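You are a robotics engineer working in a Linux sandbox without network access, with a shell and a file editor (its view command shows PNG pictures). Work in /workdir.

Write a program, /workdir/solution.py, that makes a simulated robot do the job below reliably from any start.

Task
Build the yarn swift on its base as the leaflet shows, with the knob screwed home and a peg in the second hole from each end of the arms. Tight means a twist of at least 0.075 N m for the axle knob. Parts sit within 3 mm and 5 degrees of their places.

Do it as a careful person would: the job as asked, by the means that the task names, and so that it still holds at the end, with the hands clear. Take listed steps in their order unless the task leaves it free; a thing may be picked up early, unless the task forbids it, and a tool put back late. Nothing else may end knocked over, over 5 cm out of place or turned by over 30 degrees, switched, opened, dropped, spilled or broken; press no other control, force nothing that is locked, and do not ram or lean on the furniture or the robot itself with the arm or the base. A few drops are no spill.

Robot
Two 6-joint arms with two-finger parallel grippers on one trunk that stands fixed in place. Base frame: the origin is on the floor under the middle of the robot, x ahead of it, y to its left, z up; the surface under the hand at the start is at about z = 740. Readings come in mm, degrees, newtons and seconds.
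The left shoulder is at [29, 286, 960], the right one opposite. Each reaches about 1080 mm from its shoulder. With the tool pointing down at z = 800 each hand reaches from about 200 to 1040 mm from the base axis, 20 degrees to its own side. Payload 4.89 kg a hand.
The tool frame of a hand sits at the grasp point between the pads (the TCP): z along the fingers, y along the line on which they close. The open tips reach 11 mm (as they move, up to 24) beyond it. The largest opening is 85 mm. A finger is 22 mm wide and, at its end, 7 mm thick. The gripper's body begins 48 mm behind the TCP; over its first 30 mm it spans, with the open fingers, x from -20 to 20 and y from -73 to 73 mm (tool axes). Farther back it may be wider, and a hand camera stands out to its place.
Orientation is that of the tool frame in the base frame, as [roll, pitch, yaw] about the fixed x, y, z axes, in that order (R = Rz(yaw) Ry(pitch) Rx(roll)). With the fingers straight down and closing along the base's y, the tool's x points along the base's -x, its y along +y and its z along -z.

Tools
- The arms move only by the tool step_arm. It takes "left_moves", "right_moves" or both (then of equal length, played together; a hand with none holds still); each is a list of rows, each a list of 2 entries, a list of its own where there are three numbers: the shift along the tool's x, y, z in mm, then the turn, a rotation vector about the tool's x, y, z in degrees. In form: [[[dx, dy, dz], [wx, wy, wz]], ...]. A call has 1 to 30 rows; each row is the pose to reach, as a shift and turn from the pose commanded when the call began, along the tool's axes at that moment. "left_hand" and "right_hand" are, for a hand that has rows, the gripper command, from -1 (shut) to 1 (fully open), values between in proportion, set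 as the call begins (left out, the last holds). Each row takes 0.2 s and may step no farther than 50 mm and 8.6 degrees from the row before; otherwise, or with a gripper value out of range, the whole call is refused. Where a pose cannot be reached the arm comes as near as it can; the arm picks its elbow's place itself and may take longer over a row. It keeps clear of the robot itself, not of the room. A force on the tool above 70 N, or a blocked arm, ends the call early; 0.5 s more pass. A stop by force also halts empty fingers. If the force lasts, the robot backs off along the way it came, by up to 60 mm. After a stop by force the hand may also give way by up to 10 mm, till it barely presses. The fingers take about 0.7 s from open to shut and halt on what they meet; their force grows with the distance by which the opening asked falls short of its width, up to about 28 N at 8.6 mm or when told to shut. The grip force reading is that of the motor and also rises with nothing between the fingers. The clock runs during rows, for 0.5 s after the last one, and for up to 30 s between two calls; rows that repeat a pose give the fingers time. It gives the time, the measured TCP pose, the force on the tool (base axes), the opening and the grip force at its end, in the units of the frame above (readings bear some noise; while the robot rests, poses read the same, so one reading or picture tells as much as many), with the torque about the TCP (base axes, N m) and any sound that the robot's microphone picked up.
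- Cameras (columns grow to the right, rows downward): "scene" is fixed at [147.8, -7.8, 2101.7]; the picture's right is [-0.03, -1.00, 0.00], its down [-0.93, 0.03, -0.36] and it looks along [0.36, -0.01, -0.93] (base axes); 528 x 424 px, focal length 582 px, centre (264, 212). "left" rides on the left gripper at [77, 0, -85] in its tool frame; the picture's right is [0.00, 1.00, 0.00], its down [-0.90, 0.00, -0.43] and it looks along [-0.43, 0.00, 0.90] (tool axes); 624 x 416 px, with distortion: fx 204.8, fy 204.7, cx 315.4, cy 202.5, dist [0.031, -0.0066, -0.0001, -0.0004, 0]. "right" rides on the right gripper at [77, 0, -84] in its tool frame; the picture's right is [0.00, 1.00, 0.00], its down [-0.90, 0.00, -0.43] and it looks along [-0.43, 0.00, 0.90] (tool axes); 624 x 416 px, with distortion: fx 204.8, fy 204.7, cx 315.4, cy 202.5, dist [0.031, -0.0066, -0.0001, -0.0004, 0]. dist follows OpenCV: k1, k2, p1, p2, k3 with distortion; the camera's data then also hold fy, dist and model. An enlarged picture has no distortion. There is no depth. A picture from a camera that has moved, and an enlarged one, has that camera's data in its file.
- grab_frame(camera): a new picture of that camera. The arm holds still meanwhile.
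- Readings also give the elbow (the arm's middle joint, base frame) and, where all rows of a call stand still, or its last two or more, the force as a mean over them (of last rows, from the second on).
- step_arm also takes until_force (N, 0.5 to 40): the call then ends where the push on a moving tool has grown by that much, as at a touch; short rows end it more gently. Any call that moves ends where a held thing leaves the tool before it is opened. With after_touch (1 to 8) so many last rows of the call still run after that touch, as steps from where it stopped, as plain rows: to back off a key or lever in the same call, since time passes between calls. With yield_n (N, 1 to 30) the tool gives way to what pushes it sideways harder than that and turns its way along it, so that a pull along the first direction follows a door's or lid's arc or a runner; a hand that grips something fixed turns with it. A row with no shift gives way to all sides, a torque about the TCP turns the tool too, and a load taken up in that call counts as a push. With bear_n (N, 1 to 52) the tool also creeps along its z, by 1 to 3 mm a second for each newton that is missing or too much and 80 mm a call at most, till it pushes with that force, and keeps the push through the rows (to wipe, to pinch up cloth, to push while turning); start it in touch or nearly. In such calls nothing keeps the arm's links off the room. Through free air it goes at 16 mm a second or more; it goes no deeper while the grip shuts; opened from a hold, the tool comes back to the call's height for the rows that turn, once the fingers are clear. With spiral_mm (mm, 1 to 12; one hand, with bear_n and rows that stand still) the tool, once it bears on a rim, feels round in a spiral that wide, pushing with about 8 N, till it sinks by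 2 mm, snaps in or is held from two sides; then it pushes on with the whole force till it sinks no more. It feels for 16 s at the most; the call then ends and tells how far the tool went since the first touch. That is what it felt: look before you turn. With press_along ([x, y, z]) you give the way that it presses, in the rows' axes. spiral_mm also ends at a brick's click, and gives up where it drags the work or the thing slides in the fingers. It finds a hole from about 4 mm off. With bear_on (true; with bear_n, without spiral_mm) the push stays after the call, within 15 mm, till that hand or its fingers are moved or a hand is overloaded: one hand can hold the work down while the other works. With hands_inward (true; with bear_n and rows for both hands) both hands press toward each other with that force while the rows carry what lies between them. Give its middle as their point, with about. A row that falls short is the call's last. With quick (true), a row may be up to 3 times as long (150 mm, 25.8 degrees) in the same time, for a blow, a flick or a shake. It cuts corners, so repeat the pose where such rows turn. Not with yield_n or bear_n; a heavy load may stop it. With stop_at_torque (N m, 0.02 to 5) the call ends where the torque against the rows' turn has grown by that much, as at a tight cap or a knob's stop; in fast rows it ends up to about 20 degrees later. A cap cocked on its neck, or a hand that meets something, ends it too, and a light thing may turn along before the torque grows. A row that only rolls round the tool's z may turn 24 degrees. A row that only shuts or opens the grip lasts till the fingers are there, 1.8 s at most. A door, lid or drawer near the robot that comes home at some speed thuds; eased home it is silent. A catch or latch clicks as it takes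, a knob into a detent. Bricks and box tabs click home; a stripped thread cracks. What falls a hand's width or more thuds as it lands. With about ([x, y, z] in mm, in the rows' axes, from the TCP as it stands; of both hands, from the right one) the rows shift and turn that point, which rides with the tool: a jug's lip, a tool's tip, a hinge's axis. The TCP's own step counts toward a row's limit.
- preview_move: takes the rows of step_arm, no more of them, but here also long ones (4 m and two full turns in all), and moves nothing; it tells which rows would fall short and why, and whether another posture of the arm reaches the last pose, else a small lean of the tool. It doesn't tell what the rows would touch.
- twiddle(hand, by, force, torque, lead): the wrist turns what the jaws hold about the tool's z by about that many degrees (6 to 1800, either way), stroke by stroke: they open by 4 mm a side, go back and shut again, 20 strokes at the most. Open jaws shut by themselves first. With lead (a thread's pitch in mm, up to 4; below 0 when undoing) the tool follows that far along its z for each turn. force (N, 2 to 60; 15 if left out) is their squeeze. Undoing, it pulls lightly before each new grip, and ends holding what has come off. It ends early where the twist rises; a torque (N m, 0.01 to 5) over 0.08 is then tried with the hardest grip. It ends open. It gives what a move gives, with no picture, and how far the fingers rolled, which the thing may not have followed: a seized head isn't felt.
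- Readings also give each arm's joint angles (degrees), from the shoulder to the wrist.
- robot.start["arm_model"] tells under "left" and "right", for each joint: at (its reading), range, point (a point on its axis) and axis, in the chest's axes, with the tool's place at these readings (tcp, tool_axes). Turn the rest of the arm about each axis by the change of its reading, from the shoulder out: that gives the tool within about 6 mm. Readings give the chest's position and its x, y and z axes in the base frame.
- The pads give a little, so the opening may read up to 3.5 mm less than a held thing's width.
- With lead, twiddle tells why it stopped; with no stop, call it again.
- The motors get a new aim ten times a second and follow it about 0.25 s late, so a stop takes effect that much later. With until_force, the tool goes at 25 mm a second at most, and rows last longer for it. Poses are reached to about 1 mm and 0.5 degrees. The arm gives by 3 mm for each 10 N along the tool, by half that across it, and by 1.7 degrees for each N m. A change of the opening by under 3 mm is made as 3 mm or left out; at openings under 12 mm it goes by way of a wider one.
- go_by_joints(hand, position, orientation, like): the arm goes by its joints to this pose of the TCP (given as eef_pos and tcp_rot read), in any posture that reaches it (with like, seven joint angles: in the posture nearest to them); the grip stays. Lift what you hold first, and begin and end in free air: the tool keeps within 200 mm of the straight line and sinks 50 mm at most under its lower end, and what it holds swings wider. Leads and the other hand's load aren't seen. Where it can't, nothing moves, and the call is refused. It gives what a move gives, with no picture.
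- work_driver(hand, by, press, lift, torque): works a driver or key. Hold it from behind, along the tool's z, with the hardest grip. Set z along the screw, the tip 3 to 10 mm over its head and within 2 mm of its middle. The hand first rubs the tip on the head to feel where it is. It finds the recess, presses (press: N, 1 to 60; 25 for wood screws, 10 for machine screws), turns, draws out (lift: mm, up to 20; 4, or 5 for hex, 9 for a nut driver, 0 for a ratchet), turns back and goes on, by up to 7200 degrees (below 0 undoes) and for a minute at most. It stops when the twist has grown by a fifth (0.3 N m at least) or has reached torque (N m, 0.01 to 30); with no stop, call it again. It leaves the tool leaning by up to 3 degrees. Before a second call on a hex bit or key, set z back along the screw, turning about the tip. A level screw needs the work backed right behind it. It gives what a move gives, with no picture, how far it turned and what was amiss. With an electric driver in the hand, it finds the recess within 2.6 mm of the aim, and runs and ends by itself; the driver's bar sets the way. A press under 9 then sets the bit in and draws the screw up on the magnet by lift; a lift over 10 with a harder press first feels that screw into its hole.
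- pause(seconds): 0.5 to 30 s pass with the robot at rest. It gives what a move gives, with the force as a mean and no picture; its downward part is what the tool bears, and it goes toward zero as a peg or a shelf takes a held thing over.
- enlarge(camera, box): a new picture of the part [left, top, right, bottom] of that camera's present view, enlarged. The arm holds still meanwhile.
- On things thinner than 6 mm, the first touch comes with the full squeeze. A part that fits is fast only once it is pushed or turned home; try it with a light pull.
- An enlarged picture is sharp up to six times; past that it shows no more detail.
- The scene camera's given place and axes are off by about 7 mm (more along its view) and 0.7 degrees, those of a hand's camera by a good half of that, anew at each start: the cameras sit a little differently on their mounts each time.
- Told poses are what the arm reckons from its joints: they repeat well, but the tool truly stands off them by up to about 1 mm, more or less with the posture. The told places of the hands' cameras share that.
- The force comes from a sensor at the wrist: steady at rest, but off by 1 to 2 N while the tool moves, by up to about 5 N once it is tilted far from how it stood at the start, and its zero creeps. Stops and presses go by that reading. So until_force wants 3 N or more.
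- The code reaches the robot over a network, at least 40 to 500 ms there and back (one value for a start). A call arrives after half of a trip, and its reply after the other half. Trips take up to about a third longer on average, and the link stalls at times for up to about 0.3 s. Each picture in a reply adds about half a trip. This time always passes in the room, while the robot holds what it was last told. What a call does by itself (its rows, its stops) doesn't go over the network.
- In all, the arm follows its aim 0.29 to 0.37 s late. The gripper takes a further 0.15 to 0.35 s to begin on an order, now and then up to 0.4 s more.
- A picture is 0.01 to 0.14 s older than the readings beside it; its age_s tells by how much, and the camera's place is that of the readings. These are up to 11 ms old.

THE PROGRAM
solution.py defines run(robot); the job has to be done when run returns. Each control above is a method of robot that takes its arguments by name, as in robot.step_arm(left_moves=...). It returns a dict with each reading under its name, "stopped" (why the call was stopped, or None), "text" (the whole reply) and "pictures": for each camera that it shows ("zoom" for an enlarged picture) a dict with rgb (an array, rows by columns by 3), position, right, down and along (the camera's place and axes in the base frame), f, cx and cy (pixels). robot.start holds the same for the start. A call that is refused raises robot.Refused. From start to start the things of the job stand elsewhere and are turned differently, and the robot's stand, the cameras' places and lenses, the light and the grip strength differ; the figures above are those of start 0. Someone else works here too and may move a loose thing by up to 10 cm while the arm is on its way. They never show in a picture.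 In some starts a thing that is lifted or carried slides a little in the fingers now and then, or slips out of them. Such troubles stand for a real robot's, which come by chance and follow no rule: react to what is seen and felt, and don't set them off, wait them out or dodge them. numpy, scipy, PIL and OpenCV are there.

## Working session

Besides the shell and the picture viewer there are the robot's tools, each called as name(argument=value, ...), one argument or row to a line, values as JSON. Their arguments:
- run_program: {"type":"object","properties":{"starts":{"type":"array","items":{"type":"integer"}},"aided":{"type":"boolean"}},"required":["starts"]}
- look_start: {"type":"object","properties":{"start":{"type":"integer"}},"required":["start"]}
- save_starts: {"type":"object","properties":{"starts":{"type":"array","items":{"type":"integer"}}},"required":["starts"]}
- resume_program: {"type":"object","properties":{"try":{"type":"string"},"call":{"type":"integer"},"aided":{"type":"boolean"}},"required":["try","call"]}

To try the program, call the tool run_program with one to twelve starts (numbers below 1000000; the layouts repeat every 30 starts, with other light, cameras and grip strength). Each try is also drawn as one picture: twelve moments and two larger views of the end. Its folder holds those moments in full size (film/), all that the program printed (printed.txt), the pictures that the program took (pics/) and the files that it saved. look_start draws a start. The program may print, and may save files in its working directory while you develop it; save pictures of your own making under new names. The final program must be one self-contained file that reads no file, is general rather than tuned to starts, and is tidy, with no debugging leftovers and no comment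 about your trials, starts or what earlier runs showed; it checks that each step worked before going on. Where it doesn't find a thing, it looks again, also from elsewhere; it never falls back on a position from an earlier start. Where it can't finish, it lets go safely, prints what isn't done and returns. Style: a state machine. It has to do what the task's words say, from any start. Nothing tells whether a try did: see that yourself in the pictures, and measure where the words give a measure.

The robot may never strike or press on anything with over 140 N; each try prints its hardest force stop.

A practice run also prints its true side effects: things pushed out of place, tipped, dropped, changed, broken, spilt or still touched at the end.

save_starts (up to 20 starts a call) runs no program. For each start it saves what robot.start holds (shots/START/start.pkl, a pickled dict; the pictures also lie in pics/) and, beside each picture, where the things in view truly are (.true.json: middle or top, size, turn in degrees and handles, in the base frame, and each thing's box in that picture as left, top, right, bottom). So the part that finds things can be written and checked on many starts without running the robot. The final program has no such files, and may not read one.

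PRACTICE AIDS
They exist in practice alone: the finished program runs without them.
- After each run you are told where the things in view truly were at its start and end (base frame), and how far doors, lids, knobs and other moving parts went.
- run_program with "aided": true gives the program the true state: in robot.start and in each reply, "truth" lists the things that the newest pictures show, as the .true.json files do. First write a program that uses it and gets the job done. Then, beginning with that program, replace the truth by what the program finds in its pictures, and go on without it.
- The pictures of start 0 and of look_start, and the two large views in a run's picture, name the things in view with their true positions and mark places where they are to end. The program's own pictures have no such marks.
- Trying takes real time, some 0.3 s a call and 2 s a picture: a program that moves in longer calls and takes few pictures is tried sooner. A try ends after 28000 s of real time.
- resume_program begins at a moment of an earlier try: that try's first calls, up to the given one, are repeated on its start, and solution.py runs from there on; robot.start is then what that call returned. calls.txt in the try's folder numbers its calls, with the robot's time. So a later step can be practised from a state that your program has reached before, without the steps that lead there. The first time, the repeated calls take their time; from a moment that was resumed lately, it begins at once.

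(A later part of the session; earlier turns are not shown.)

run_program(
  starts=[90,91,93,95,98,99,102,105],
  aided=true,
)

```text
start 90: the program ran to its end; ended at 931 s after 487 calls; force stops 0; side effects: none; picture: runs/026_start90/film.png
truly, at the start (base frame, mm): cross foot middle [612.0, 218.0, 760.0], turned 5.0 degrees; swift hub middle [502.0, -304.0, 765.0], turned -44.0 degrees; swift arm middle [647.0, 288.0, 758.0], turned 5.0 degrees; swift arm middle [642.0, 350.0, 758.0], turned 5.0 degrees; skein peg middle [732.0, -301.0, 807.0], turned -88.0 degrees; yarn rest middle [604.0, -316.0, 755.0], turned 96.0 degrees; skein peg middle [734.0, -347.0, 807.0], turned -88.0 degrees; yarn rest middle [594.0, -415.0, 755.0], turned -88.0 degrees; skein peg middle [736.0, -393.0, 807.0], turned -88.0 degrees; yarn rest middle [658.0, -333.0, 755.0], turned -88.0 degrees; skein peg middle [738.0, -439.0, 807.0], turned -88.0 degrees; yarn rest middle [662.0, -413.0, 755.0], turned -88.0 degrees; axle knob middle [522.0, -423.0, 758.0], turned -88.0 degrees; fittings board middle [620.0, -374.0, 754.0], turned -88.0 degrees; swift base middle [652.0, -50.0, 786.0], turned -90.0 degrees; arm board middle [647.0, 283.0, 746.0], turned -85.0 degrees
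truly, at the end (base frame, mm): cross foot middle [652.0, -50.0, 752.0], turned 0.0 degrees; swift hub middle [652.0, -50.0, 781.0], turned -41.0 degrees; swift arm middle [652.0, -49.0, 809.0], turned -46.0 degrees; swift arm middle [652.0, -50.0, 809.0], turned 44.0 degrees; skein peg middle [732.0, -301.0, 807.0], turned -88.0 degrees; yarn rest middle [604.0, -316.0, 755.0], turned 96.0 degrees; skein peg middle [734.0, -347.0, 807.0], turned -88.0 degrees; yarn rest middle [594.0, -415.0, 755.0], turned -88.0 degrees; skein peg middle [736.0, -393.0, 807.0], turned -88.0 degrees; yarn rest middle [658.0, -333.0, 755.0], turned -88.0 degrees; skein peg middle [738.0, -439.0, 807.0], turned -88.0 degrees; yarn rest middle [662.0, -413.0, 755.0], turned -88.0 degrees; axle knob middle [636.0, -205.0, 756.0], turned -136.0 degrees; fittings board middle [620.0, -374.0, 754.0], turned -88.0 degrees
hub: the right hand was stopped: stopped in row 6 (right hand): the held thing left the tool; the commanded pose is now the measured one
knob: the right hand was stopped: stopped in row 7 (right hand): the held thing left the tool; the commanded pose is now the measured one
knob: the right hand was stopped: stopped in row 7 (right hand): the held thing left the tool; the commanded pose is now the measured one
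knob: the fingers shut to 0 mm on a part of 32 mm
knob: the right hand was stopped: stopped in row 3 (right hand): the held thing left the tool; the commanded pose is now the measured one
Not done: knob, peg 1, peg 2, peg 3, peg 4, yarn rest 1, yarn rest 2, yarn rest 3, yarn rest 4

start 91: the program ran to its end; ended at 1317 s after 561 calls; force stops 0; side effects: sw peg is still touched; picture: runs/026_start91/film.png
truly, at the start (base frame, mm): cross foot middle [676.0, 167.0, 760.0], turned -171.0 degrees; swift hub middle [535.0, -372.0, 765.0], turned -154.0 degrees; swift arm middle [652.0, 225.0, 758.0], turned 5.0 degrees; swift arm middle [646.0, 288.0, 758.0], turned 5.0 degrees; skein peg middle [723.0, -273.0, 807.0], turned -75.0 degrees; yarn rest middle [593.0, -339.0, 755.0], turned -75.0 degrees; skein peg middle [735.0, -317.0, 807.0], turned -75.0 degrees; yarn rest middle [606.0, -445.0, 755.0], turned -89.0 degrees; skein peg middle [748.0, -362.0, 807.0], turned -75.0 degrees; yarn rest middle [641.0, -303.0, 755.0], turned -153.0 degrees; skein peg middle [760.0, -406.0, 807.0], turned -75.0 degrees; yarn rest middle [684.0, -378.0, 755.0], turned 21.0 degrees; axle knob middle [546.0, -440.0, 758.0], turned -75.0 degrees; fittings board middle [631.0, -370.0, 754.0], turned -75.0 degrees; swift base middle [652.0, -50.0, 786.0], turned -90.0 degrees; arm board middle [652.0, 220.0, 746.0], turned -85.0 degrees
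truly, at the end (base frame, mm): cross foot middle [646.0, -61.0, 752.0], turned 174.0 degrees; swift hub middle [645.0, -61.0, 781.0], turned -115.0 degrees; swift arm middle [644.0, -61.0, 809.0], turned -39.0 degrees; swift arm middle [644.0, -61.0, 809.0], turned 51.0 degrees; skein peg middle [544.0, 21.0, 858.0], turned 175.0 degrees; yarn rest middle [593.0, -339.0, 755.0], turned -75.0 degrees; skein peg middle [727.0, 40.0, 858.0], turned -51.0 degrees; yarn rest middle [606.0, -445.0, 755.0], turned -89.0 degrees; skein peg middle [729.0, -55.0, 862.0], turned -153.0 degrees; yarn rest middle [641.0, -303.0, 755.0], turned -153.0 degrees; skein peg middle [745.0, -143.0, 858.0], turned -29.0 degrees; yarn rest middle [684.0, -378.0, 755.0], turned 21.0 degrees; axle knob middle [645.0, -61.0, 830.0], turned 21.0 degrees; swift base middle [645.0, -61.0, 786.0], turned -96.0 degrees; swift leaflet middle [982.0, -113.0, 873.0], turned -93.0 degrees; arm board middle [652.0, 220.0, 746.0], turned -85.0 degrees
peg 4: there is no free way for the hand
peg 4: there is no free way for the hand
peg 4: there is no free way for the hand
peg 4: there is no free way for the hand
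peg 4: there is no free way for the hand
peg 4: there is no free way for the hand
peg 4: there is no free way for the hand
peg 4: there is no free way for the hand
peg 4: there is no free way for the hand
peg 4: there is no free way for the hand
peg 4: there is no free way for the hand
peg 4: there is no free way for the hand
peg 4: there is no free way for the hand
peg 4: there is no free way for the hand
Not done: peg 4, yarn rest 1, yarn rest 2, yarn rest 3, yarn rest 4
peg 4: there is no free way for the hand

start 93: the program ran to its end; ended at 793 s after 318 calls; force stops 0; side effects: none; picture: runs/026_start93/film.png
truly, at the start (base frame, mm): cross foot middle [643.0, 202.0, 761.0], turned -18.0 degrees; swift hub middle [481.0, -328.0, 765.0], turned -83.0 degrees; swift arm middle [659.0, 319.0, 758.0], turned 1.0 degrees; swift arm middle [658.0, 382.0, 758.0], turned 1.0 degrees; skein peg middle [723.0, -292.0, 807.0], turned -93.0 degrees; yarn rest middle [567.0, -340.0, 755.0], turned -108.0 degrees; skein peg middle [720.0, -338.0, 807.0], turned -93.0 degrees; yarn rest middle [576.0, -417.0, 755.0], turned 85.0 degrees; skein peg middle [718.0, -384.0, 807.0], turned -93.0 degrees; yarn rest middle [659.0, -278.0, 755.0], turned 132.0 degrees; skein peg middle [715.0, -430.0, 807.0], turned -93.0 degrees; yarn rest middle [645.0, -357.0, 755.0], turned -99.0 degrees; axle knob middle [475.0, -465.0, 752.0], turned -19.0 degrees; fittings board middle [604.0, -355.0, 754.0], turned -93.0 degrees; arm board middle [659.0, 314.0, 746.0], turned -89.0 degrees; swift base middle [652.0, -50.0, 786.0], turned -90.0 degrees
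truly, at the end (base frame, mm): cross foot middle [653.0, -49.0, 752.0], turned 0.0 degrees; swift hub middle [654.0, -50.0, 781.0], turned -108.0 degrees; swift arm middle [681.0, 100.0, 756.0], turned -33.0 degrees; swift arm middle [653.0, -50.0, 809.0], turned -45.0 degrees; skein peg middle [723.0, -292.0, 807.0], turned -93.0 degrees; yarn rest middle [567.0, -340.0, 755.0], turned -108.0 degrees; skein peg middle [720.0, -338.0, 807.0], turned -93.0 degrees; yarn rest middle [576.0, -417.0, 755.0], turned 85.0 degrees; skein peg middle [718.0, -384.0, 807.0], turned -93.0 degrees; yarn rest middle [659.0, -278.0, 755.0], turned 132.0 degrees; skein peg middle [715.0, -430.0, 807.0], turned -93.0 degrees; yarn rest middle [645.0, -357.0, 755.0], turned -99.0 degrees; axle knob middle [475.0, -465.0, 752.0], turned -19.0 degrees; fittings board middle [604.0, -355.0, 754.0], turned -93.0 degrees; arm board middle [659.0, 315.0, 746.0], turned -89.0 degrees
upper arm: no hand gets at the part
upper arm: no hand gets at the part
upper arm: no hand gets at the part
upper arm: no hand gets at the part
upper arm: no hand gets at the part
upper arm: no hand gets at the part
upper arm: no hand gets at the part
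Not done: upper arm, knob, peg 1, peg 2, peg 3, peg 4, yarn rest 1, yarn rest 2, yarn rest 3, yarn rest 4

start 95: the program ran to its end; ended at 2957 s after 1226 calls; force stops 0; side effects: none; picture: runs/026_start95/film.png
truly, at the start (base frame, mm): cross foot middle [661.0, 308.0, 760.0], turned -4.0 degrees; swift hub middle [556.0, -326.0, 765.0], turned -15.0 degrees; swift arm middle [705.0, 372.0, 758.0], turned -4.0 degrees; swift arm middle [710.0, 435.0, 758.0], turned -4.0 degrees; skein peg middle [773.0, -237.0, 807.0], turned -81.0 degrees; yarn rest middle [637.0, -289.0, 755.0], turned -81.0 degrees; skein peg middle [781.0, -283.0, 807.0], turned -81.0 degrees; yarn rest middle [661.0, -403.0, 755.0], turned 160.0 degrees; skein peg middle [788.0, -328.0, 807.0], turned -81.0 degrees; yarn rest middle [704.0, -278.0, 755.0], turned -81.0 degrees; skein peg middle [795.0, -373.0, 807.0], turned -81.0 degrees; yarn rest middle [733.0, -373.0, 755.0], turned -131.0 degrees; axle knob middle [579.0, -384.0, 758.0], turned -81.0 degrees; fittings board middle [671.0, -324.0, 754.0], turned -81.0 degrees; arm board middle [705.0, 367.0, 746.0], turned -94.0 degrees; swift base middle [702.0, 0.0, 786.0], turned -90.0 degrees
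truly, at the end (base frame, mm): cross foot middle [702.0, 1.0, 752.0], turned 1.0 degrees; swift hub middle [702.0, 0.0, 781.0], turned -20.0 degrees; swift arm middle [702.0, 1.0, 809.0], turned 11.0 degrees; swift arm middle [702.0, 1.0, 809.0], turned 101.0 degrees; skein peg middle [574.0, -23.0, 858.0], turned 82.0 degrees; yarn rest middle [678.0, 128.0, 826.0], turned -141.0 degrees; skein peg middle [726.0, -127.0, 858.0], turned -46.0 degrees; yarn rest middle [801.0, -154.0, 747.0], turned -83.0 degrees; skein peg middle [678.0, 128.0, 858.0], turned -23.0 degrees; yarn rest middle [704.0, -278.0, 755.0], turned -81.0 degrees; skein peg middle [791.0, -296.0, 775.0], turned -175.0 degrees; yarn rest middle [733.0, -373.0, 755.0], turned -131.0 degrees; axle knob middle [702.0, 1.0, 830.0], turned -93.0 degrees
peg 3: the right hand was stopped: stopped in row 6 (right hand): the held thing left the tool; the commanded pose is now the measured one
Not done: yarn rest 2, yarn rest 3, yarn rest 4

start 98: the program ran to its end; ended at 2206 s after 884 calls; force stops 0; side effects: none; picture: runs/026_start98/film.png
truly, at the start (base frame, mm): cross foot middle [613.0, 277.0, 760.0], turned 6.0 degrees; swift hub middle [532.0, -220.0, 765.0], turned -90.0 degrees; swift arm middle [645.0, 348.0, 758.0], turned 6.0 degrees; swift arm middle [639.0, 410.0, 758.0], turned 6.0 degrees; skein peg middle [747.0, -201.0, 807.0], turned -90.0 degrees; yarn rest middle [604.0, -230.0, 755.0], turned -90.0 degrees; skein peg middle [747.0, -247.0, 807.0], turned -90.0 degrees; yarn rest middle [587.0, -306.0, 755.0], turned -90.0 degrees; skein peg middle [747.0, -293.0, 807.0], turned -90.0 degrees; yarn rest middle [672.0, -230.0, 755.0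], turned -90.0 degrees; skein peg middle [747.0, -339.0, 807.0], turned -90.0 degrees; yarn rest middle [526.0, -297.0, 755.0], turned 9.0 degrees; axle knob middle [564.0, -360.0, 758.0], turned -103.0 degrees; arm board middle [646.0, 343.0, 746.0], turned -84.0 degrees; fittings board middle [632.0, -270.0, 754.0], turned -90.0 degrees; swift base middle [652.0, 50.0, 786.0], turned -90.0 degrees
truly, at the end (base frame, mm): cross foot middle [652.0, 48.0, 752.0], turned 0.0 degrees; swift hub middle [652.0, 48.0, 781.0], turned -75.0 degrees; swift arm middle [652.0, 48.0, 809.0], turned -45.0 degrees; swift arm middle [652.0, 48.0, 809.0], turned 45.0 degrees; skein peg middle [744.0, -44.0, 858.0], turned -76.0 degrees; yarn rest middle [604.0, -230.0, 755.0], turned -90.0 degrees; skein peg middle [724.0, -248.0, 814.0], turned -59.0 degrees; yarn rest middle [587.0, -306.0, 755.0], turned -90.0 degrees; skein peg middle [743.0, 140.0, 858.0], turned -55.0 degrees; yarn rest middle [672.0, -230.0, 755.0], turned -90.0 degrees; skein peg middle [795.0, 150.0, 747.0], turned -12.0 degrees; yarn rest middle [526.0, -297.0, 755.0], turned 9.0 degrees; axle knob middle [652.0, 48.0, 830.0], turned -141.0 degrees; arm board middle [646.0, 343.0, 746.0], turned -84.0 degrees
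peg 3: there is no free way for the hand
Not done: peg 3, peg 4, yarn rest 1, yarn rest 2, yarn rest 3, yarn rest 4

start 99: the program ran to its end; ended at 1933 s after 823 calls; force stops 0; side effects: none; picture: runs/026_start99/film.png
truly, at the start (base frame, mm): cross foot middle [628.0, 333.0, 760.0], turned 2.0 degrees; swift hub middle [508.0, -262.0, 765.0], turned 76.0 degrees; swift arm middle [666.0, 401.0, 758.0], turned 2.0 degrees; swift arm middle [664.0, 464.0, 758.0], turned 2.0 degrees; skein peg middle [720.0, -202.0, 807.0], turned -88.0 degrees; yarn rest middle [578.0, -237.0, 755.0], turned -88.0 degrees; skein peg middle [722.0, -248.0, 807.0], turned -88.0 degrees; yarn rest middle [562.0, -347.0, 755.0], turned -96.0 degrees; skein peg middle [724.0, -294.0, 807.0], turned -88.0 degrees; yarn rest middle [648.0, -210.0, 755.0], turned -8.0 degrees; skein peg middle [726.0, -340.0, 807.0], turned -88.0 degrees; yarn rest middle [642.0, -337.0, 755.0], turned 31.0 degrees; axle knob middle [486.0, -333.0, 758.0], turned 132.0 degrees; fittings board middle [608.0, -276.0, 754.0], turned -88.0 degrees; arm board middle [666.0, 396.0, 746.0], turned -88.0 degrees; swift base middle [652.0, 50.0, 786.0], turned -90.0 degrees
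truly, at the end (base frame, mm): cross foot middle [661.0, 56.0, 752.0], turned -6.0 degrees; swift hub middle [660.0, 56.0, 781.0], turned 96.0 degrees; swift arm middle [661.0, 56.0, 809.0], turned -54.0 degrees; swift arm middle [661.0, 56.0, 809.0], turned 37.0 degrees; skein peg middle [490.0, 1.0, 747.0], turned 0.0 degrees; yarn rest middle [691.0, -117.0, 747.0], turned 178.0 degrees; skein peg middle [584.0, 161.0, 858.0], turned -88.0 degrees; yarn rest middle [651.0, -61.0, 771.0], turned -118.0 degrees; skein peg middle [585.0, -153.0, 747.0], turned -103.0 degrees; yarn rest middle [648.0, -210.0, 755.0], turned -8.0 degrees; skein peg middle [557.0, -22.0, 858.0], turned -20.0 degrees; yarn rest middle [642.0, -338.0, 755.0], turned 31.0 degrees; axle knob middle [661.0, 56.0, 830.0], turned 174.0 degrees; arm board middle [666.0, 396.0, 746.0], turned -88.0 degrees
upper arm: the left hand was stopped: stopped in row 6 (left hand): the held thing left the tool; the commanded pose is now the measured one
Not done: yarn rest 1, yarn rest 2, yarn rest 3, yarn rest 4

start 102: the program ran to its end; ended at 1407 s after 564 calls; force stops 0; side effects: none; picture: runs/026_start102/film.png
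truly, at the start (base frame, mm): cross foot middle [695.0, 187.0, 760.0], turned 5.0 degrees; swift hub middle [563.0, -343.0, 765.0], turned -94.0 degrees; swift arm middle [728.0, 258.0, 758.0], turned 5.0 degrees; swift arm middle [723.0, 320.0, 758.0], turned 5.0 degrees; skein peg middle [779.0, -340.0, 807.0], turned -94.0 degrees; yarn rest middle [643.0, -377.0, 755.0], turned -80.0 degrees; skein peg middle [775.0, -386.0, 807.0], turned -94.0 degrees; yarn rest middle [578.0, -409.0, 755.0], turned -9.0 degrees; skein peg middle [772.0, -432.0, 807.0], turned -94.0 degrees; yarn rest middle [711.0, -369.0, 755.0], turned -161.0 degrees; skein peg middle [768.0, -478.0, 807.0], turned -94.0 degrees; yarn rest middle [698.0, -475.0, 755.0], turned 170.0 degrees; axle knob middle [570.0, -466.0, 758.0], turned 48.0 degrees; fittings board middle [659.0, -400.0, 754.0], turned -94.0 degrees; arm board middle [729.0, 253.0, 746.0], turned -85.0 degrees; swift base middle [702.0, -100.0, 786.0], turned -90.0 degrees
truly, at the end (base frame, mm): cross foot middle [702.0, -99.0, 752.0], turned 0.0 degrees; swift hub middle [702.0, -99.0, 781.0], turned -74.0 degrees; swift arm middle [703.0, -99.0, 809.0], turned -45.0 degrees; swift arm middle [703.0, -99.0, 809.0], turned 44.0 degrees; skein peg middle [610.0, -8.0, 858.0], turned -60.0 degrees; yarn rest middle [643.0, -377.0, 755.0], turned -80.0 degrees; skein peg middle [795.0, -190.0, 858.0], turned -78.0 degrees; yarn rest middle [578.0, -406.0, 755.0], turned -8.0 degrees; skein peg middle [647.0, -282.0, 747.0], turned -88.0 degrees; yarn rest middle [711.0, -369.0, 755.0], turned -161.0 degrees; skein peg middle [795.0, -7.0, 858.0], turned -79.0 degrees; yarn rest middle [698.0, -476.0, 755.0],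 turned 170.0 degrees; axle knob middle [703.0, -99.0, 830.0], turned 152.0 degrees; fittings board middle [659.0, -400.0, 754.0], turned -94.0 degrees
peg 4: no hand gets at the part
peg 4: no hand gets at the part
peg 4: no hand gets at the part
peg 4: no hand gets at the part
peg 4: no hand gets at the part
peg 4: no hand gets at the part
Not done: peg 4, yarn rest 1, yarn rest 2, yarn rest 3, yarn rest 4

start 105: the program ran to its end; ended at 1466 s after 593 calls; force stops 0; side effects: none; picture: runs/026_start105/film.png
truly, at the start (base frame, mm): cross foot middle [751.0, 362.0, 760.0], turned -7.0 degrees; swift hub middle [665.0, -195.0, 765.0], turned -105.0 degrees; swift arm middle [799.0, 423.0, 758.0], turned -7.0 degrees; swift arm middle [807.0, 486.0, 758.0], turned -7.0 degrees; skein peg middle [897.0, -151.0, 807.0], turned -90.0 degrees; yarn rest middle [754.0, -180.0, 755.0], turned -90.0 degrees; skein peg middle [897.0, -197.0, 807.0], turned -90.0 degrees; yarn rest middle [754.0, -260.0, 755.0], turned -90.0 degrees; skein peg middle [897.0, -243.0, 807.0], turned -90.0 degrees; yarn rest middle [822.0, -180.0, 755.0], turned -90.0 degrees; skein peg middle [897.0, -289.0, 807.0], turned -90.0 degrees; yarn rest middle [822.0, -260.0, 755.0], turned -90.0 degrees; axle knob middle [702.0, -303.0, 758.0], turned 18.0 degrees; arm board middle [799.0, 419.0, 746.0], turned -97.0 degrees; fittings board middle [782.0, -220.0, 754.0], turned -90.0 degrees; swift base middle [802.0, 100.0, 786.0], turned -90.0 degrees
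truly, at the end (base frame, mm): cross foot middle [805.0, 100.0, 752.0], turned 0.0 degrees; swift hub middle [805.0, 100.0, 781.0], turned -88.0 degrees; swift arm middle [805.0, 100.0, 809.0], turned -45.0 degrees; swift arm middle [805.0, 100.0, 809.0], turned 45.0 degrees; skein peg middle [1048.0, -143.0, 747.0], turned 169.0 degrees; yarn rest middle [754.0, -182.0, 755.0], turned -90.0 degrees; skein peg middle [898.0, -198.0, 807.0], turned -90.0 degrees; yarn rest middle [755.0, -262.0, 755.0], turned -90.0 degrees; skein peg middle [898.0, -244.0, 807.0], turned -90.0 degrees; yarn rest middle [822.0, -182.0, 755.0], turned -90.0 degrees; skein peg middle [898.0, -290.0, 807.0], turned -90.0 degrees; yarn rest middle [823.0, -261.0, 755.0], turned -90.0 degrees; axle knob middle [805.0, 101.0, 830.0], turned 133.0 degrees
Not done: peg 1, peg 2, peg 3, peg 4, yarn rest 1, yarn rest 2, yarn rest 3, yarn rest 4
```

```bash
cd /workdir && ls runs | tail -30 && wc -l src/*.py && cat src/a_geo.py src/b_fit.py
```

```text
020_start42
020_start43
020_start44
020_start46
020_start47
020_start48
020_start49
021_start60
021_start62
021_start64
021_start66
021_start67
021_start70
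021_start71
021_start73
022_start0
023_start0
024_start60
024_start74
024_start76
024_start78
025_start60
026_start102
026_start105
026_start90
026_start91
026_start93
026_start95
026_start98
026_start99
  310 src/a_geo.py
  144 src/b_fit.py
  145 src/c_find.py
  174 src/d_hand.py
  287 src/e_world.py
  703 src/f_job.py
 1763 total
"""Builds the yarn swift: cross foot, hub, two arms, knob, four pegs, four yarn rests.

The hand cameras find each part by its colour and outline and measure it by fitting its edges.
A state machine then fetches the part, measures it in the fingers, sets it in place by touch
and looks whether it sits right. Lengths are in mm and angles in degrees.
"""
import collections
import contextlib
import functools
import itertools

import cv2
import numpy as np
from scipy.spatial.transform import Rotation

X, Y, Z = np.eye(3)
FLAT = np.array([1.0, 1.0, 0.0])


# ---------------------------------------------------------------- geometry

def norm(v):
    return float(np.linalg.norm(v))


def unit(v):
    return v / max(norm(v), 1e-9)


def turn(axis, angle):
    return cv2.Rodrigues(np.radians(angle) * np.asarray(axis, float))[0]


def turn_of(R):
    """The rotation vector of R."""
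    return Rotation.from_matrix(R).as_rotvec(degrees=True)


def heading(angle):
    return np.array([np.cos(np.radians(angle)), np.sin(np.radians(angle)), 0.0])


def bearing(v):
    return float(np.degrees(np.arctan2(v[1], v[0])))


def wrap(angle, period=360.0):
    return (angle + period / 2) % period - period / 2


def angle_between(a, b):
    return float(np.degrees(np.arccos(np.clip(unit(a) @ unit(b), -1, 1))))


def swing(a, b):
    """The least rotation that takes direction a to direction b."""
    axis = np.cross(a, b)
    if norm(axis) < 1e-6:
        axis = np.cross(a, X if abs(unit(a)[0]) < 0.9 else Y)
    return turn(unit(axis), angle_between(a, b))


def tool_down(yaw, tilt=0.0):
    """Fingers down with the camera behind them as seen along yaw; tilt lifts the camera over them."""
    return turn(Z, yaw) @ np.diag([-1.0, 1.0, -1.0]) @ turn(Y, tilt)


class Pose:
    def __init__(self, p=(0, 0, 0), R=None):
        self.p = np.array(p, float)
        self.R = np.eye(3) if R is None else np.array(R, float)

    def __matmul__(self, other):
        return Pose(self.p + self.R @ other.p, self.R @ other.R)

    def __call__(self, points):
        return np.asarray(points, float) @ self.R.T + self.p

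    def local(self, points):
        return (np.asarray(points, float) - self.p) @ self.R

    def inv(self):
        return Pose(-self.R.T @ self.p, self.R.T)

    def moved(self, shift):
        return Pose(self.p + shift, self.R)

    @property
    def axis(self):
        return self.R[:, 2]

    @property
    def yaw(self):
        return bearing(self.R[:, 0])


class Shape:
    """A rigid thing as boxes and cylinders about its z axis, with sample points on its edges."""

    def __init__(self):
        self.boxes, self.cylinders, self.limbs = [], [], []
        self.edges = np.zeros((0, 4, 3))
        self.skin = np.zeros((0, 3))

    def add_edges(self, points, tangents, face_a, face_b):
        block = np.stack(np.broadcast_arrays(points, tangents, face_a, face_b), axis=1)
        self.edges = np.concatenate([self.edges, block])

    def line(self, a, b, face_a, face_b, pitch=5.0):
        a, b = np.array(a, float), np.array(b, float)
        n = max(2, int(round(norm(b - a) / pitch)))
        along = (np.arange(n)[:, None] + 0.5) / n
        self.add_edges(a + along * (b - a), unit(b - a), unit(np.array(face_a, float)), unit(np.array(face_b, float)))

    def circle(self, radius, z, face_a, face_b, x=0.0, pitch=2.2):
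        """Faces are given as (outward, upward) parts of their normals."""
        n = max(12, int(2 * np.pi * radius / pitch))
        a = np.arange(n) * 2 * np.pi / n
        out = np.stack([np.cos(a), np.sin(a), 0 * a], axis=1)
        faces = [(r * out + up * Z) / np.hypot(r, up) for r, up in (face_a, face_b)]
        self.add_edges(radius * out + [x, 0, z], np.cross(Z, out), *faces)

    def hole(self, radius, chamfer, z, up, x=0.0):
        self.circle(radius + chamfer, z, (0, up), (0, up), x, pitch=1.8)
        self.circle(radius, z - up * chamfer, (-1, up), (-1, up), x, pitch=1.8)

    def box(self, low, high):
        low, high = np.array(low, float), np.array(high, float)
        self.boxes.append((low, high))
        counts = np.ceil((high - low) / 5).astype(int) + 1
        grid = np.stack(np.meshgrid(*map(np.linspace, low, high, counts)), axis=-1).reshape(-1, 3)
        outer = (np.isclose(grid, low) | np.isclose(grid, high)).any(axis=1)
        self.skin = np.concatenate([self.skin, grid[outer]])
        return self

    def cylinder(self, radius, z0, z1):
        self.cylinders.append((radius, z0, z1))
        self.limbs.append((radius, z0, z1))
        a = np.linspace(0, 2 * np.pi, max(8, int(radius * 1.5)), endpoint=False)
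        for z in np.linspace(z0, z1, int(np.ceil((z1 - z0) / 5)) + 1):
            ring = np.stack([radius * np.cos(a), radius * np.sin(a), z + 0 * a], axis=1)
            self.skin = np.concatenate([self.skin, ring])
        return self

    def outline(self, eye):
        """Points and tangents of the edges that face the eye, all in the shape's own frame."""
        points, tangents, face_a, face_b = self.edges.transpose(1, 0, 2)
        sight = eye - points
        sight /= np.linalg.norm(sight, axis=1, keepdims=True)
        facing = np.maximum((sight * face_a).sum(axis=1), (sight * face_b).sum(axis=1)) > 0.08
        points, tangents = [points[facing]], [tangents[facing]]
        away = np.hypot(eye[0], eye[1])
        for radius, z0, z1 in self.limbs:
            if away > 1.5 * radius:
                z = np.arange(z0 + 1.2, z1 - 1, 2.4)
                for side in (-1, 1):
                    out = heading(bearing(eye) + side * np.degrees(np.arccos(radius / away)))
                    points.append(radius * out + z[:, None] * Z)
                    tangents.append(np.tile(Z, (len(z), 1)))
        return np.concatenate(points), np.concatenate(tangents)

    def hides(self, eye, points, margin):
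        """Which points lie behind the shape, grown by margin, as seen from the eye."""
        ray = points - eye
        ray[np.abs(ray) < 1e-9] = 1e-9
        hidden = np.zeros(len(points), bool)
        for low, high in self.boxes:
            a, b = (low - margin - eye) / ray, (high + margin - eye) / ray
            enter, leave = np.minimum(a, b).max(axis=1), np.maximum(a, b).min(axis=1)
            hidden |= (enter < leave) & (enter < 1) & (leave > 0)
        for radius, z0, z1 in self.cylinders:
            a, b = (z0 - margin - eye[2]) / ray[:, 2], (z1 + margin - eye[2]) / ray[:, 2]
            square = (ray[:, :2] ** 2).sum(axis=1)
            middle = -(ray[:, :2] @ eye[:2]) / square
            half = middle ** 2 - (eye[:2] @ eye[:2] - (radius + margin) ** 2) / square
            root = np.sqrt(np.maximum(half, 0))
            enter, leave = np.maximum(np.minimum(a, b), middle - root), np.minimum(np.maximum(a, b), middle + root)
            hidden |= (half > 0) & (enter < leave) & (enter < 1) & (leave > 0)
        return hidden

    def distance(self, points):
        """Signed distance of points from the shape's surface."""
        best = np.full(len(points), np.inf)
        offsets = [np.maximum(low - points, points - high) for low, high in self.boxes]
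        for radius, z0, z1 in self.cylinders:
            offsets.append(np.stack([np.hypot(points[:, 0], points[:, 1]) - radius,
                                     np.maximum(z0 - points[:, 2], points[:, 2] - z1)], axis=1))
        for d in offsets:
            best = np.minimum(best, np.linalg.norm(np.maximum(d, 0), axis=1) + np.minimum(d.max(axis=1), 0))
        return best


def lap_bar(length, width, height, notch, up, holes=(), bevel=2.0):
    """A bar along x with a half-lap notch that opens to the side `up`; holes are (x, bore, chamfer)."""
    shape = Shape()
    l, w, h, n = length / 2, width / 2, height / 2 * up, notch / 2
    shape.box([-n, -w, min(0, -h)], [n, w, max(0, -h)])
    for s in (-1, 1):
        shape.box([min(s * n, s * l), -w, -abs(h)], [max(s * n, s * l), w, abs(h)])
        shape.line([-l, s * w, -h], [l, s * w, -h], s * Y, -up * Z)
        shape.line([-n, s * w, 0], [n, s * w, 0], s * Y, up * Z, pitch=3)
        shape.line([s * (n + bevel), -w, h], [s * (n + bevel), w, h], up * Z, up * Z, pitch=3)
        shape.line([s * n, -w, h - up * bevel], [s * n, w, h - up * bevel], up * Z - s * X, -s * X, pitch=3)
        for t in (-1, 1):
            shape.line([t * (n + bevel), s * w, h], [t * l, s * w, h], s * Y, up * Z)
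            shape.line([s * l, -w, t * h], [s * l, w, t * h], s * X, t * up * Z, pitch=3)
            shape.line([s * l, t * w, -h], [s * l, t * w, h], s * X, t * Y, pitch=4)
            shape.line([s * n, t * w, 0], [s * n, t * w, h - up * bevel], t * Y, t * Y, pitch=3)
    for x, bore, chamfer in holes:
        shape.hole(bore, chamfer, h if x else 0, up, x)
        shape.hole(bore, chamfer, -h, -up, x)
    return shape


def bored_disc(radius, height, bore, chamfer=1.0):
    shape = Shape().cylinder(radius, -height / 2, height / 2)
    for up in (-1, 1):
        shape.circle(radius - chamfer, up * height / 2, (0, up), (0, up))
        shape.circle(radius, up * (height / 2 - chamfer), (1, up), (1, 0))
        shape.hole(bore, chamfer, up * height / 2, up)
    return shape


def base_shape():
    shape = lap_bar(260, 45, 24, 46, 1).cylinder(4, 0, 77)
    shape.circle(3, 80, (0, 1), (0, 1), pitch=0.8)
    return shape


def knob_shape():
    shape = Shape().cylinder(16, -4, 6).cylinder(9, -10, -4)
    shape.cylinders.append((14.5, 6, 10))
    shape.circle(14, 10, (0, 1), (1, 1))
    shape.circle(16, 6, (1, 1), (1, 0))
    shape.circle(16, -3.8, (1, 0), (0, -1))
    shape.circle(8.5, -10, (1, -1), (0, -1))
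    shape.hole(3.4, 0.8, -10, -1)
    return shape


def peg_shape():
    shape = Shape().cylinder(7, -39, 52).cylinder(4, -55, -39)
    shape.cylinders.append((5.5, 52, 56))
    shape.circle(4.05, 56, (0, 1), (1, 1), pitch=1.0)
    shape.circle(7, -39, (1, 0), (0, -1), pitch=1.2)
    shape.circle(4, -55, (1, 0), (1, -1), pitch=1.0)
    return shape


def tray_shape(length):
    shape = Shape().box([-length / 2, -105, -8], [length / 2, 105, 0])
    for s in (-1, 1):
        l = length / 2
        shape.box([-l, s * 102 - 3, 0], [l, s * 102 + 3, 4]).box([s * (l - 3) - 3, -99, 0], [s * (l - 3) + 3, 99, 4])
        for inset in (0, 6):
            shape.line([inset - l, s * (105 - inset), 4], [l - inset, s * (105 - inset), 4], Z, Z, pitch=10)
            shape.line([s * (l - inset), inset - 105, 4], [s * (l - inset), 105 - inset, 4], Z, Z, pitch=10)
    return shape


def finger_reach(opening):
    """How far the finger tips stand beyond the TCP."""
    return float(np.sqrt(57.15 ** 2 - (opening / 2 - 5.5) ** 2) - 33)


@functools.cache
def gripper_shape(opening, with_wrist=True):
    half, tip = opening / 2, finger_reach(opening)
    shape = Shape()
    for s in (-1, 1):
        for x, y0, y1, z0, z1 in ((11, half, half + 7, tip - 6, tip), (11, half, half + 13, tip - 38, tip - 6),
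                                  (14, half + 2, half + 31, tip - 54, tip - 38), (19.5, 6, half + 14, -76, tip - 43),
                                  (14, 30, max(half + 31, 62), -95, tip - 54)):
            shape.box([-x, min(s * y0, s * y1), z0], [x, max(s * y0, s * y1), z1])
    shape.box([-20, -40, -102], [20, 40, -48])
    if with_wrist:
        shape.box([-55, -18, -119], [-31, 18, -83]).box([30, -25, -120], [98, 25, -82]).cylinder(40, -200, -102)
    return shape


def fittings_tray_shape():
    shape = tray_shape(310).box([95, -90, 0], [135, 90, 20])
    for s in (-1, 1):
        shape.line([115 + 20 * s, -90, 20], [115 + 20 * s, 90, 20], Z, Z)
        shape.line([95, 90 * s, 20], [135, 90 * s, 20], Z, Z)
    return shape


def leaflet_shape():
    """The sheet leans back; only its lower edge and corners are looked for."""
    shape = Shape().box([0, -210, -6], [300, 210, 0])
    shape.line([0, -210, 0], [0, 210, 0], Z, Z)
    for s in (-1, 1):
        shape.line([0, 210 * s, 0], [30, 210 * s, 0], Z, Z, pitch=2)
    return shape


ARM_HOLES = (70, 100, 130, 160)
SHAPES = {
    "base": base_shape(),
    "foot": lap_bar(260, 45, 24, 46, -1, [(0, 4.2, 0.8)]),
    "hub": bored_disc(24, 35, 4.5),
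    "arm": lap_bar(360, 32, 20, 33, 1, [(0, 4.5, 1)] + [(s * x, 4.15, 0.8) for x in ARM_HOLES for s in (-1, 1)]),
    "knob": knob_shape(),
    "peg": peg_shape(),
    "rest": bored_disc(19, 14, 7.5),
    "arm tray": tray_shape(380),
    "fittings tray": fittings_tray_shape(),
    "leaflet": leaflet_shape(),
}


# ---------------------------------------------------------------- pictures and edge fitting

def camera_pose(picture):
    axes = np.column_stack([picture["right"], picture["down"], picture["along"]])
    return Pose(picture["position"], Rotation.from_matrix(axes).as_matrix())


class View:
    """A picture of a hand camera. The mount is that camera's true pose in its told frame, cast its error of hue."""

    def __init__(self, picture, tool, opening, mount, cast):
        rgb = picture["rgb"]
        self.f, self.centre = float(picture["f"]), np.array([picture["cx"], picture["cy"]]) - 0.5
        if picture.get("dist") is not None:
            lens = np.array([[self.f, 0, self.centre[0]], [0, picture.get("fy", self.f), self.centre[1]], [0, 0, 1]])
            ideal = lens.copy()
            ideal[1, 1] = self.f
            rgb = cv2.undistort(rgb, lens, np.array(picture["dist"], float), None, ideal)
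        self.rgb = rgb.astype(np.float32)
        self.tone = cv2.GaussianBlur(np.log(self.rgb + 40), (0, 0), 0.7)
        self.size = np.array(rgb.shape[1::-1])
        self.told, self.mount, self.cast = camera_pose(picture), mount, cast
        self.blockers = [(gripper_shape(round(opening), False), tool, 1.5)]

    @property
    def camera(self):
        return self.told @ self.mount

    def project(self, points):
        q = self.camera.local(points)
        return self.f * q[..., :2] / np.maximum(q[..., 2:], 1e-3) + self.centre

    def ray(self, pixel):
        return self.camera.R @ unit(np.append((np.asarray(pixel) - self.centre) / self.f, 1))

    def shows(self, points, others=(), border=3):
        """Which points lie in the picture, hidden neither by the hand nor by the other things."""
        pixels = self.project(points)
        seen = ((pixels > border) & (pixels < self.size - 1 - border)).all(axis=1)
        eye = self.camera.p
        points = points + 2.5 * (eye - points) / np.linalg.norm(eye - points, axis=1, keepdims=True)
        for shape, pose, margin in itertools.chain(self.blockers, ((s, p, -0.3) for s, p in others)):
            seen[seen] = ~shape.hides(pose.local(eye), pose.local(points[seen]), margin)
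        return seen

    def sample(self, image, pixels):
        pixels = pixels.astype(np.float32)
        return cv2.remap(image, pixels[..., 0], pixels[..., 1], cv2.INTER_LINEAR, borderMode=cv2.BORDER_REPLICATE)


class EdgeSearch:
    """The edges that a picture shows near the outline of a shape in a supposed pose."""

    KEPT = 5

    def __init__(self, view, shape, pose, reach, others):
        self.view = view
        points, tangents = shape.outline(pose.local(view.camera.p))
        seen = view.shows(pose(points), [(shape, pose), *others])
        points, tangents = points[seen], tangents[seen]
        self.scale = view.f / np.maximum(view.camera.local(pose(points))[:, 2], 20)
        pixels = view.project(pose(points))
        along = view.project(pose(points + 0.1 * tangents)) - pixels
        length = np.linalg.norm(along, axis=1)
        plain = length > 0.025 * self.scale
        self.points, self.pixels, self.scale = points[plain], pixels[plain], self.scale[plain]
        along = along[plain] / length[plain, None]
        self.normals = along[:, ::-1] * [1, -1]
        self.offsets = self.weights = np.zeros((0, self.KEPT))
        if len(self.points):
            self.find_edges(along, reach)

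    def find_edges(self, along, reach):
        span = int(np.clip(reach * np.median(self.scale), 4, 70)) + 2
        steps = np.arange(-span, span + 1)
        sideways = np.linspace(-1, 1, 5)[:, None] * np.clip(0.9 * self.scale, 1, 4)
        grid = self.pixels[:, None] + steps[:, None] * self.normals[:, None]
        profile = np.mean([self.view.sample(self.view.tone, grid + (s[:, None] * along)[:, None]) for s in sideways], axis=0)
        slope = np.linalg.norm(profile[:, 2:] - profile[:, :-2], axis=2) / 2
        floor = 2.2 * np.percentile(slope, 30) + 0.003
        left, middle, right = slope[:, :-2], slope[:, 1:-1], slope[:, 2:]
        peaks = np.where((middle > left) & (middle >= right) & (middle > floor), middle, 0)
        best = np.argsort(-peaks, axis=1)[:, :self.KEPT]
        left, middle, right, peaks = (np.take_along_axis(a, best, axis=1) for a in (left, middle, right, peaks))
        self.offsets = steps[2:-2][best] + np.clip(0.5 * (right - left) / np.maximum(2 * middle - left - right, 1e-9), -1, 1)
        self.weights = np.maximum(peaks - 0.7 * floor, 0) / (peaks + 0.035)

    def misfit(self, pose, width):
        """For each point: how far it is off the edges within width of it (pixels), and their weight."""
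        shift = ((self.view.project(pose(self.points)) - self.pixels) * self.normals).sum(axis=1)
        gaps = shift[:, None] - self.offsets
        weights = self.weights * np.exp(-0.5 * (gaps / np.maximum(width * self.scale, 0.6)[:, None]) ** 2)
        total = weights.sum(axis=1)
        return (weights * gaps).sum(axis=1) / (total + 1e-9), total / (total + 0.15)

    def slopes(self, pose, pivot):
        """How the misfit changes with the shape's shift and turn about the pivot, and with the camera's mount."""
        camera, world = self.view.camera, pose(self.points)
        q = camera.local(world)
        g = np.column_stack([self.normals, -(self.normals * q[:, :2]).sum(axis=1) / q[:, 2]]) * self.view.f / q[:, 2:]
        w = g @ camera.R.T
        return np.hstack([w, np.radians(np.cross(world - pose(pivot), w)), -g, np.radians(np.cross(g, q))])


class Fit:
    """A pose, the share of its outline that lies on edges, and how many outline points were in view."""

    def __init__(self, pose, score, points):
        self.pose, self.score, self.points = pose, score, points


def fit_pose(views, shape, guess, spread, reach=4.0, others=(), frame=None, calibrate=False):
    """Fits a shape to the edges in the views. spread: how far it may be off the guess, in shift and turn
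    about the origin and axes of frame. With calibrate, the views' camera mount is fitted as well."""
    frame = frame or Pose(guess.p)
    pivot = guess.local(frame.p)
    prior = np.zeros((12, 12))
    prior[:6, :6] = np.kron(np.eye(2), frame.R.T) / np.array(spread, float)[:, None]
    prior[6:, 6:] = np.diag(1 / np.array([4, 4, 4, 0.5, 0.5, 0.5]))
    pose, mount, free = guess, views[0].mount, 12 if calibrate else 6
    while True:
        searches = [EdgeSearch(view, shape, pose, max(1.6 * reach, 1.5), others) for view in views]
        searches = [search for search in searches if len(search.points)]
        if not searches:
            return Fit(guess, 0.0, 0)
        for width in np.repeat(np.maximum(reach * np.array([0.6, 0.4, 0.25]), 0.2), 3):
            off = np.concatenate([pose(pivot) - frame.p, turn_of(pose.R @ guess.R.T), mount.p, turn_of(mount.R)])
            normal, pull = prior.T @ prior, prior.T @ prior @ off
            for search in searches:
                gaps, weights = search.misfit(pose, width)
                weights = weights / (np.maximum(width * search.scale, 0.6) * 2.5) ** 2
                slopes = search.slopes(pose, pivot)
                normal, pull = normal + slopes.T @ (slopes * weights[:, None]), pull + slopes.T @ (weights * gaps)
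            step = -np.linalg.solve(normal[:free, :free], pull[:free])
            pose = Pose(pose(pivot) + step[:3], turn(step[3:6], 1) @ pose.R) @ Pose(-pivot)
            if calibrate:
                moved = mount @ Pose(step[6:9], turn(step[9:], 1))
                mount.p, mount.R = moved.p, moved.R
        if reach <= 1.0:
            support = np.concatenate([search.misfit(pose, 0.3)[1] for search in searches])
            return Fit(pose, float(support.mean()), len(support))
        reach = max(reach * 0.4, 0.8)
```

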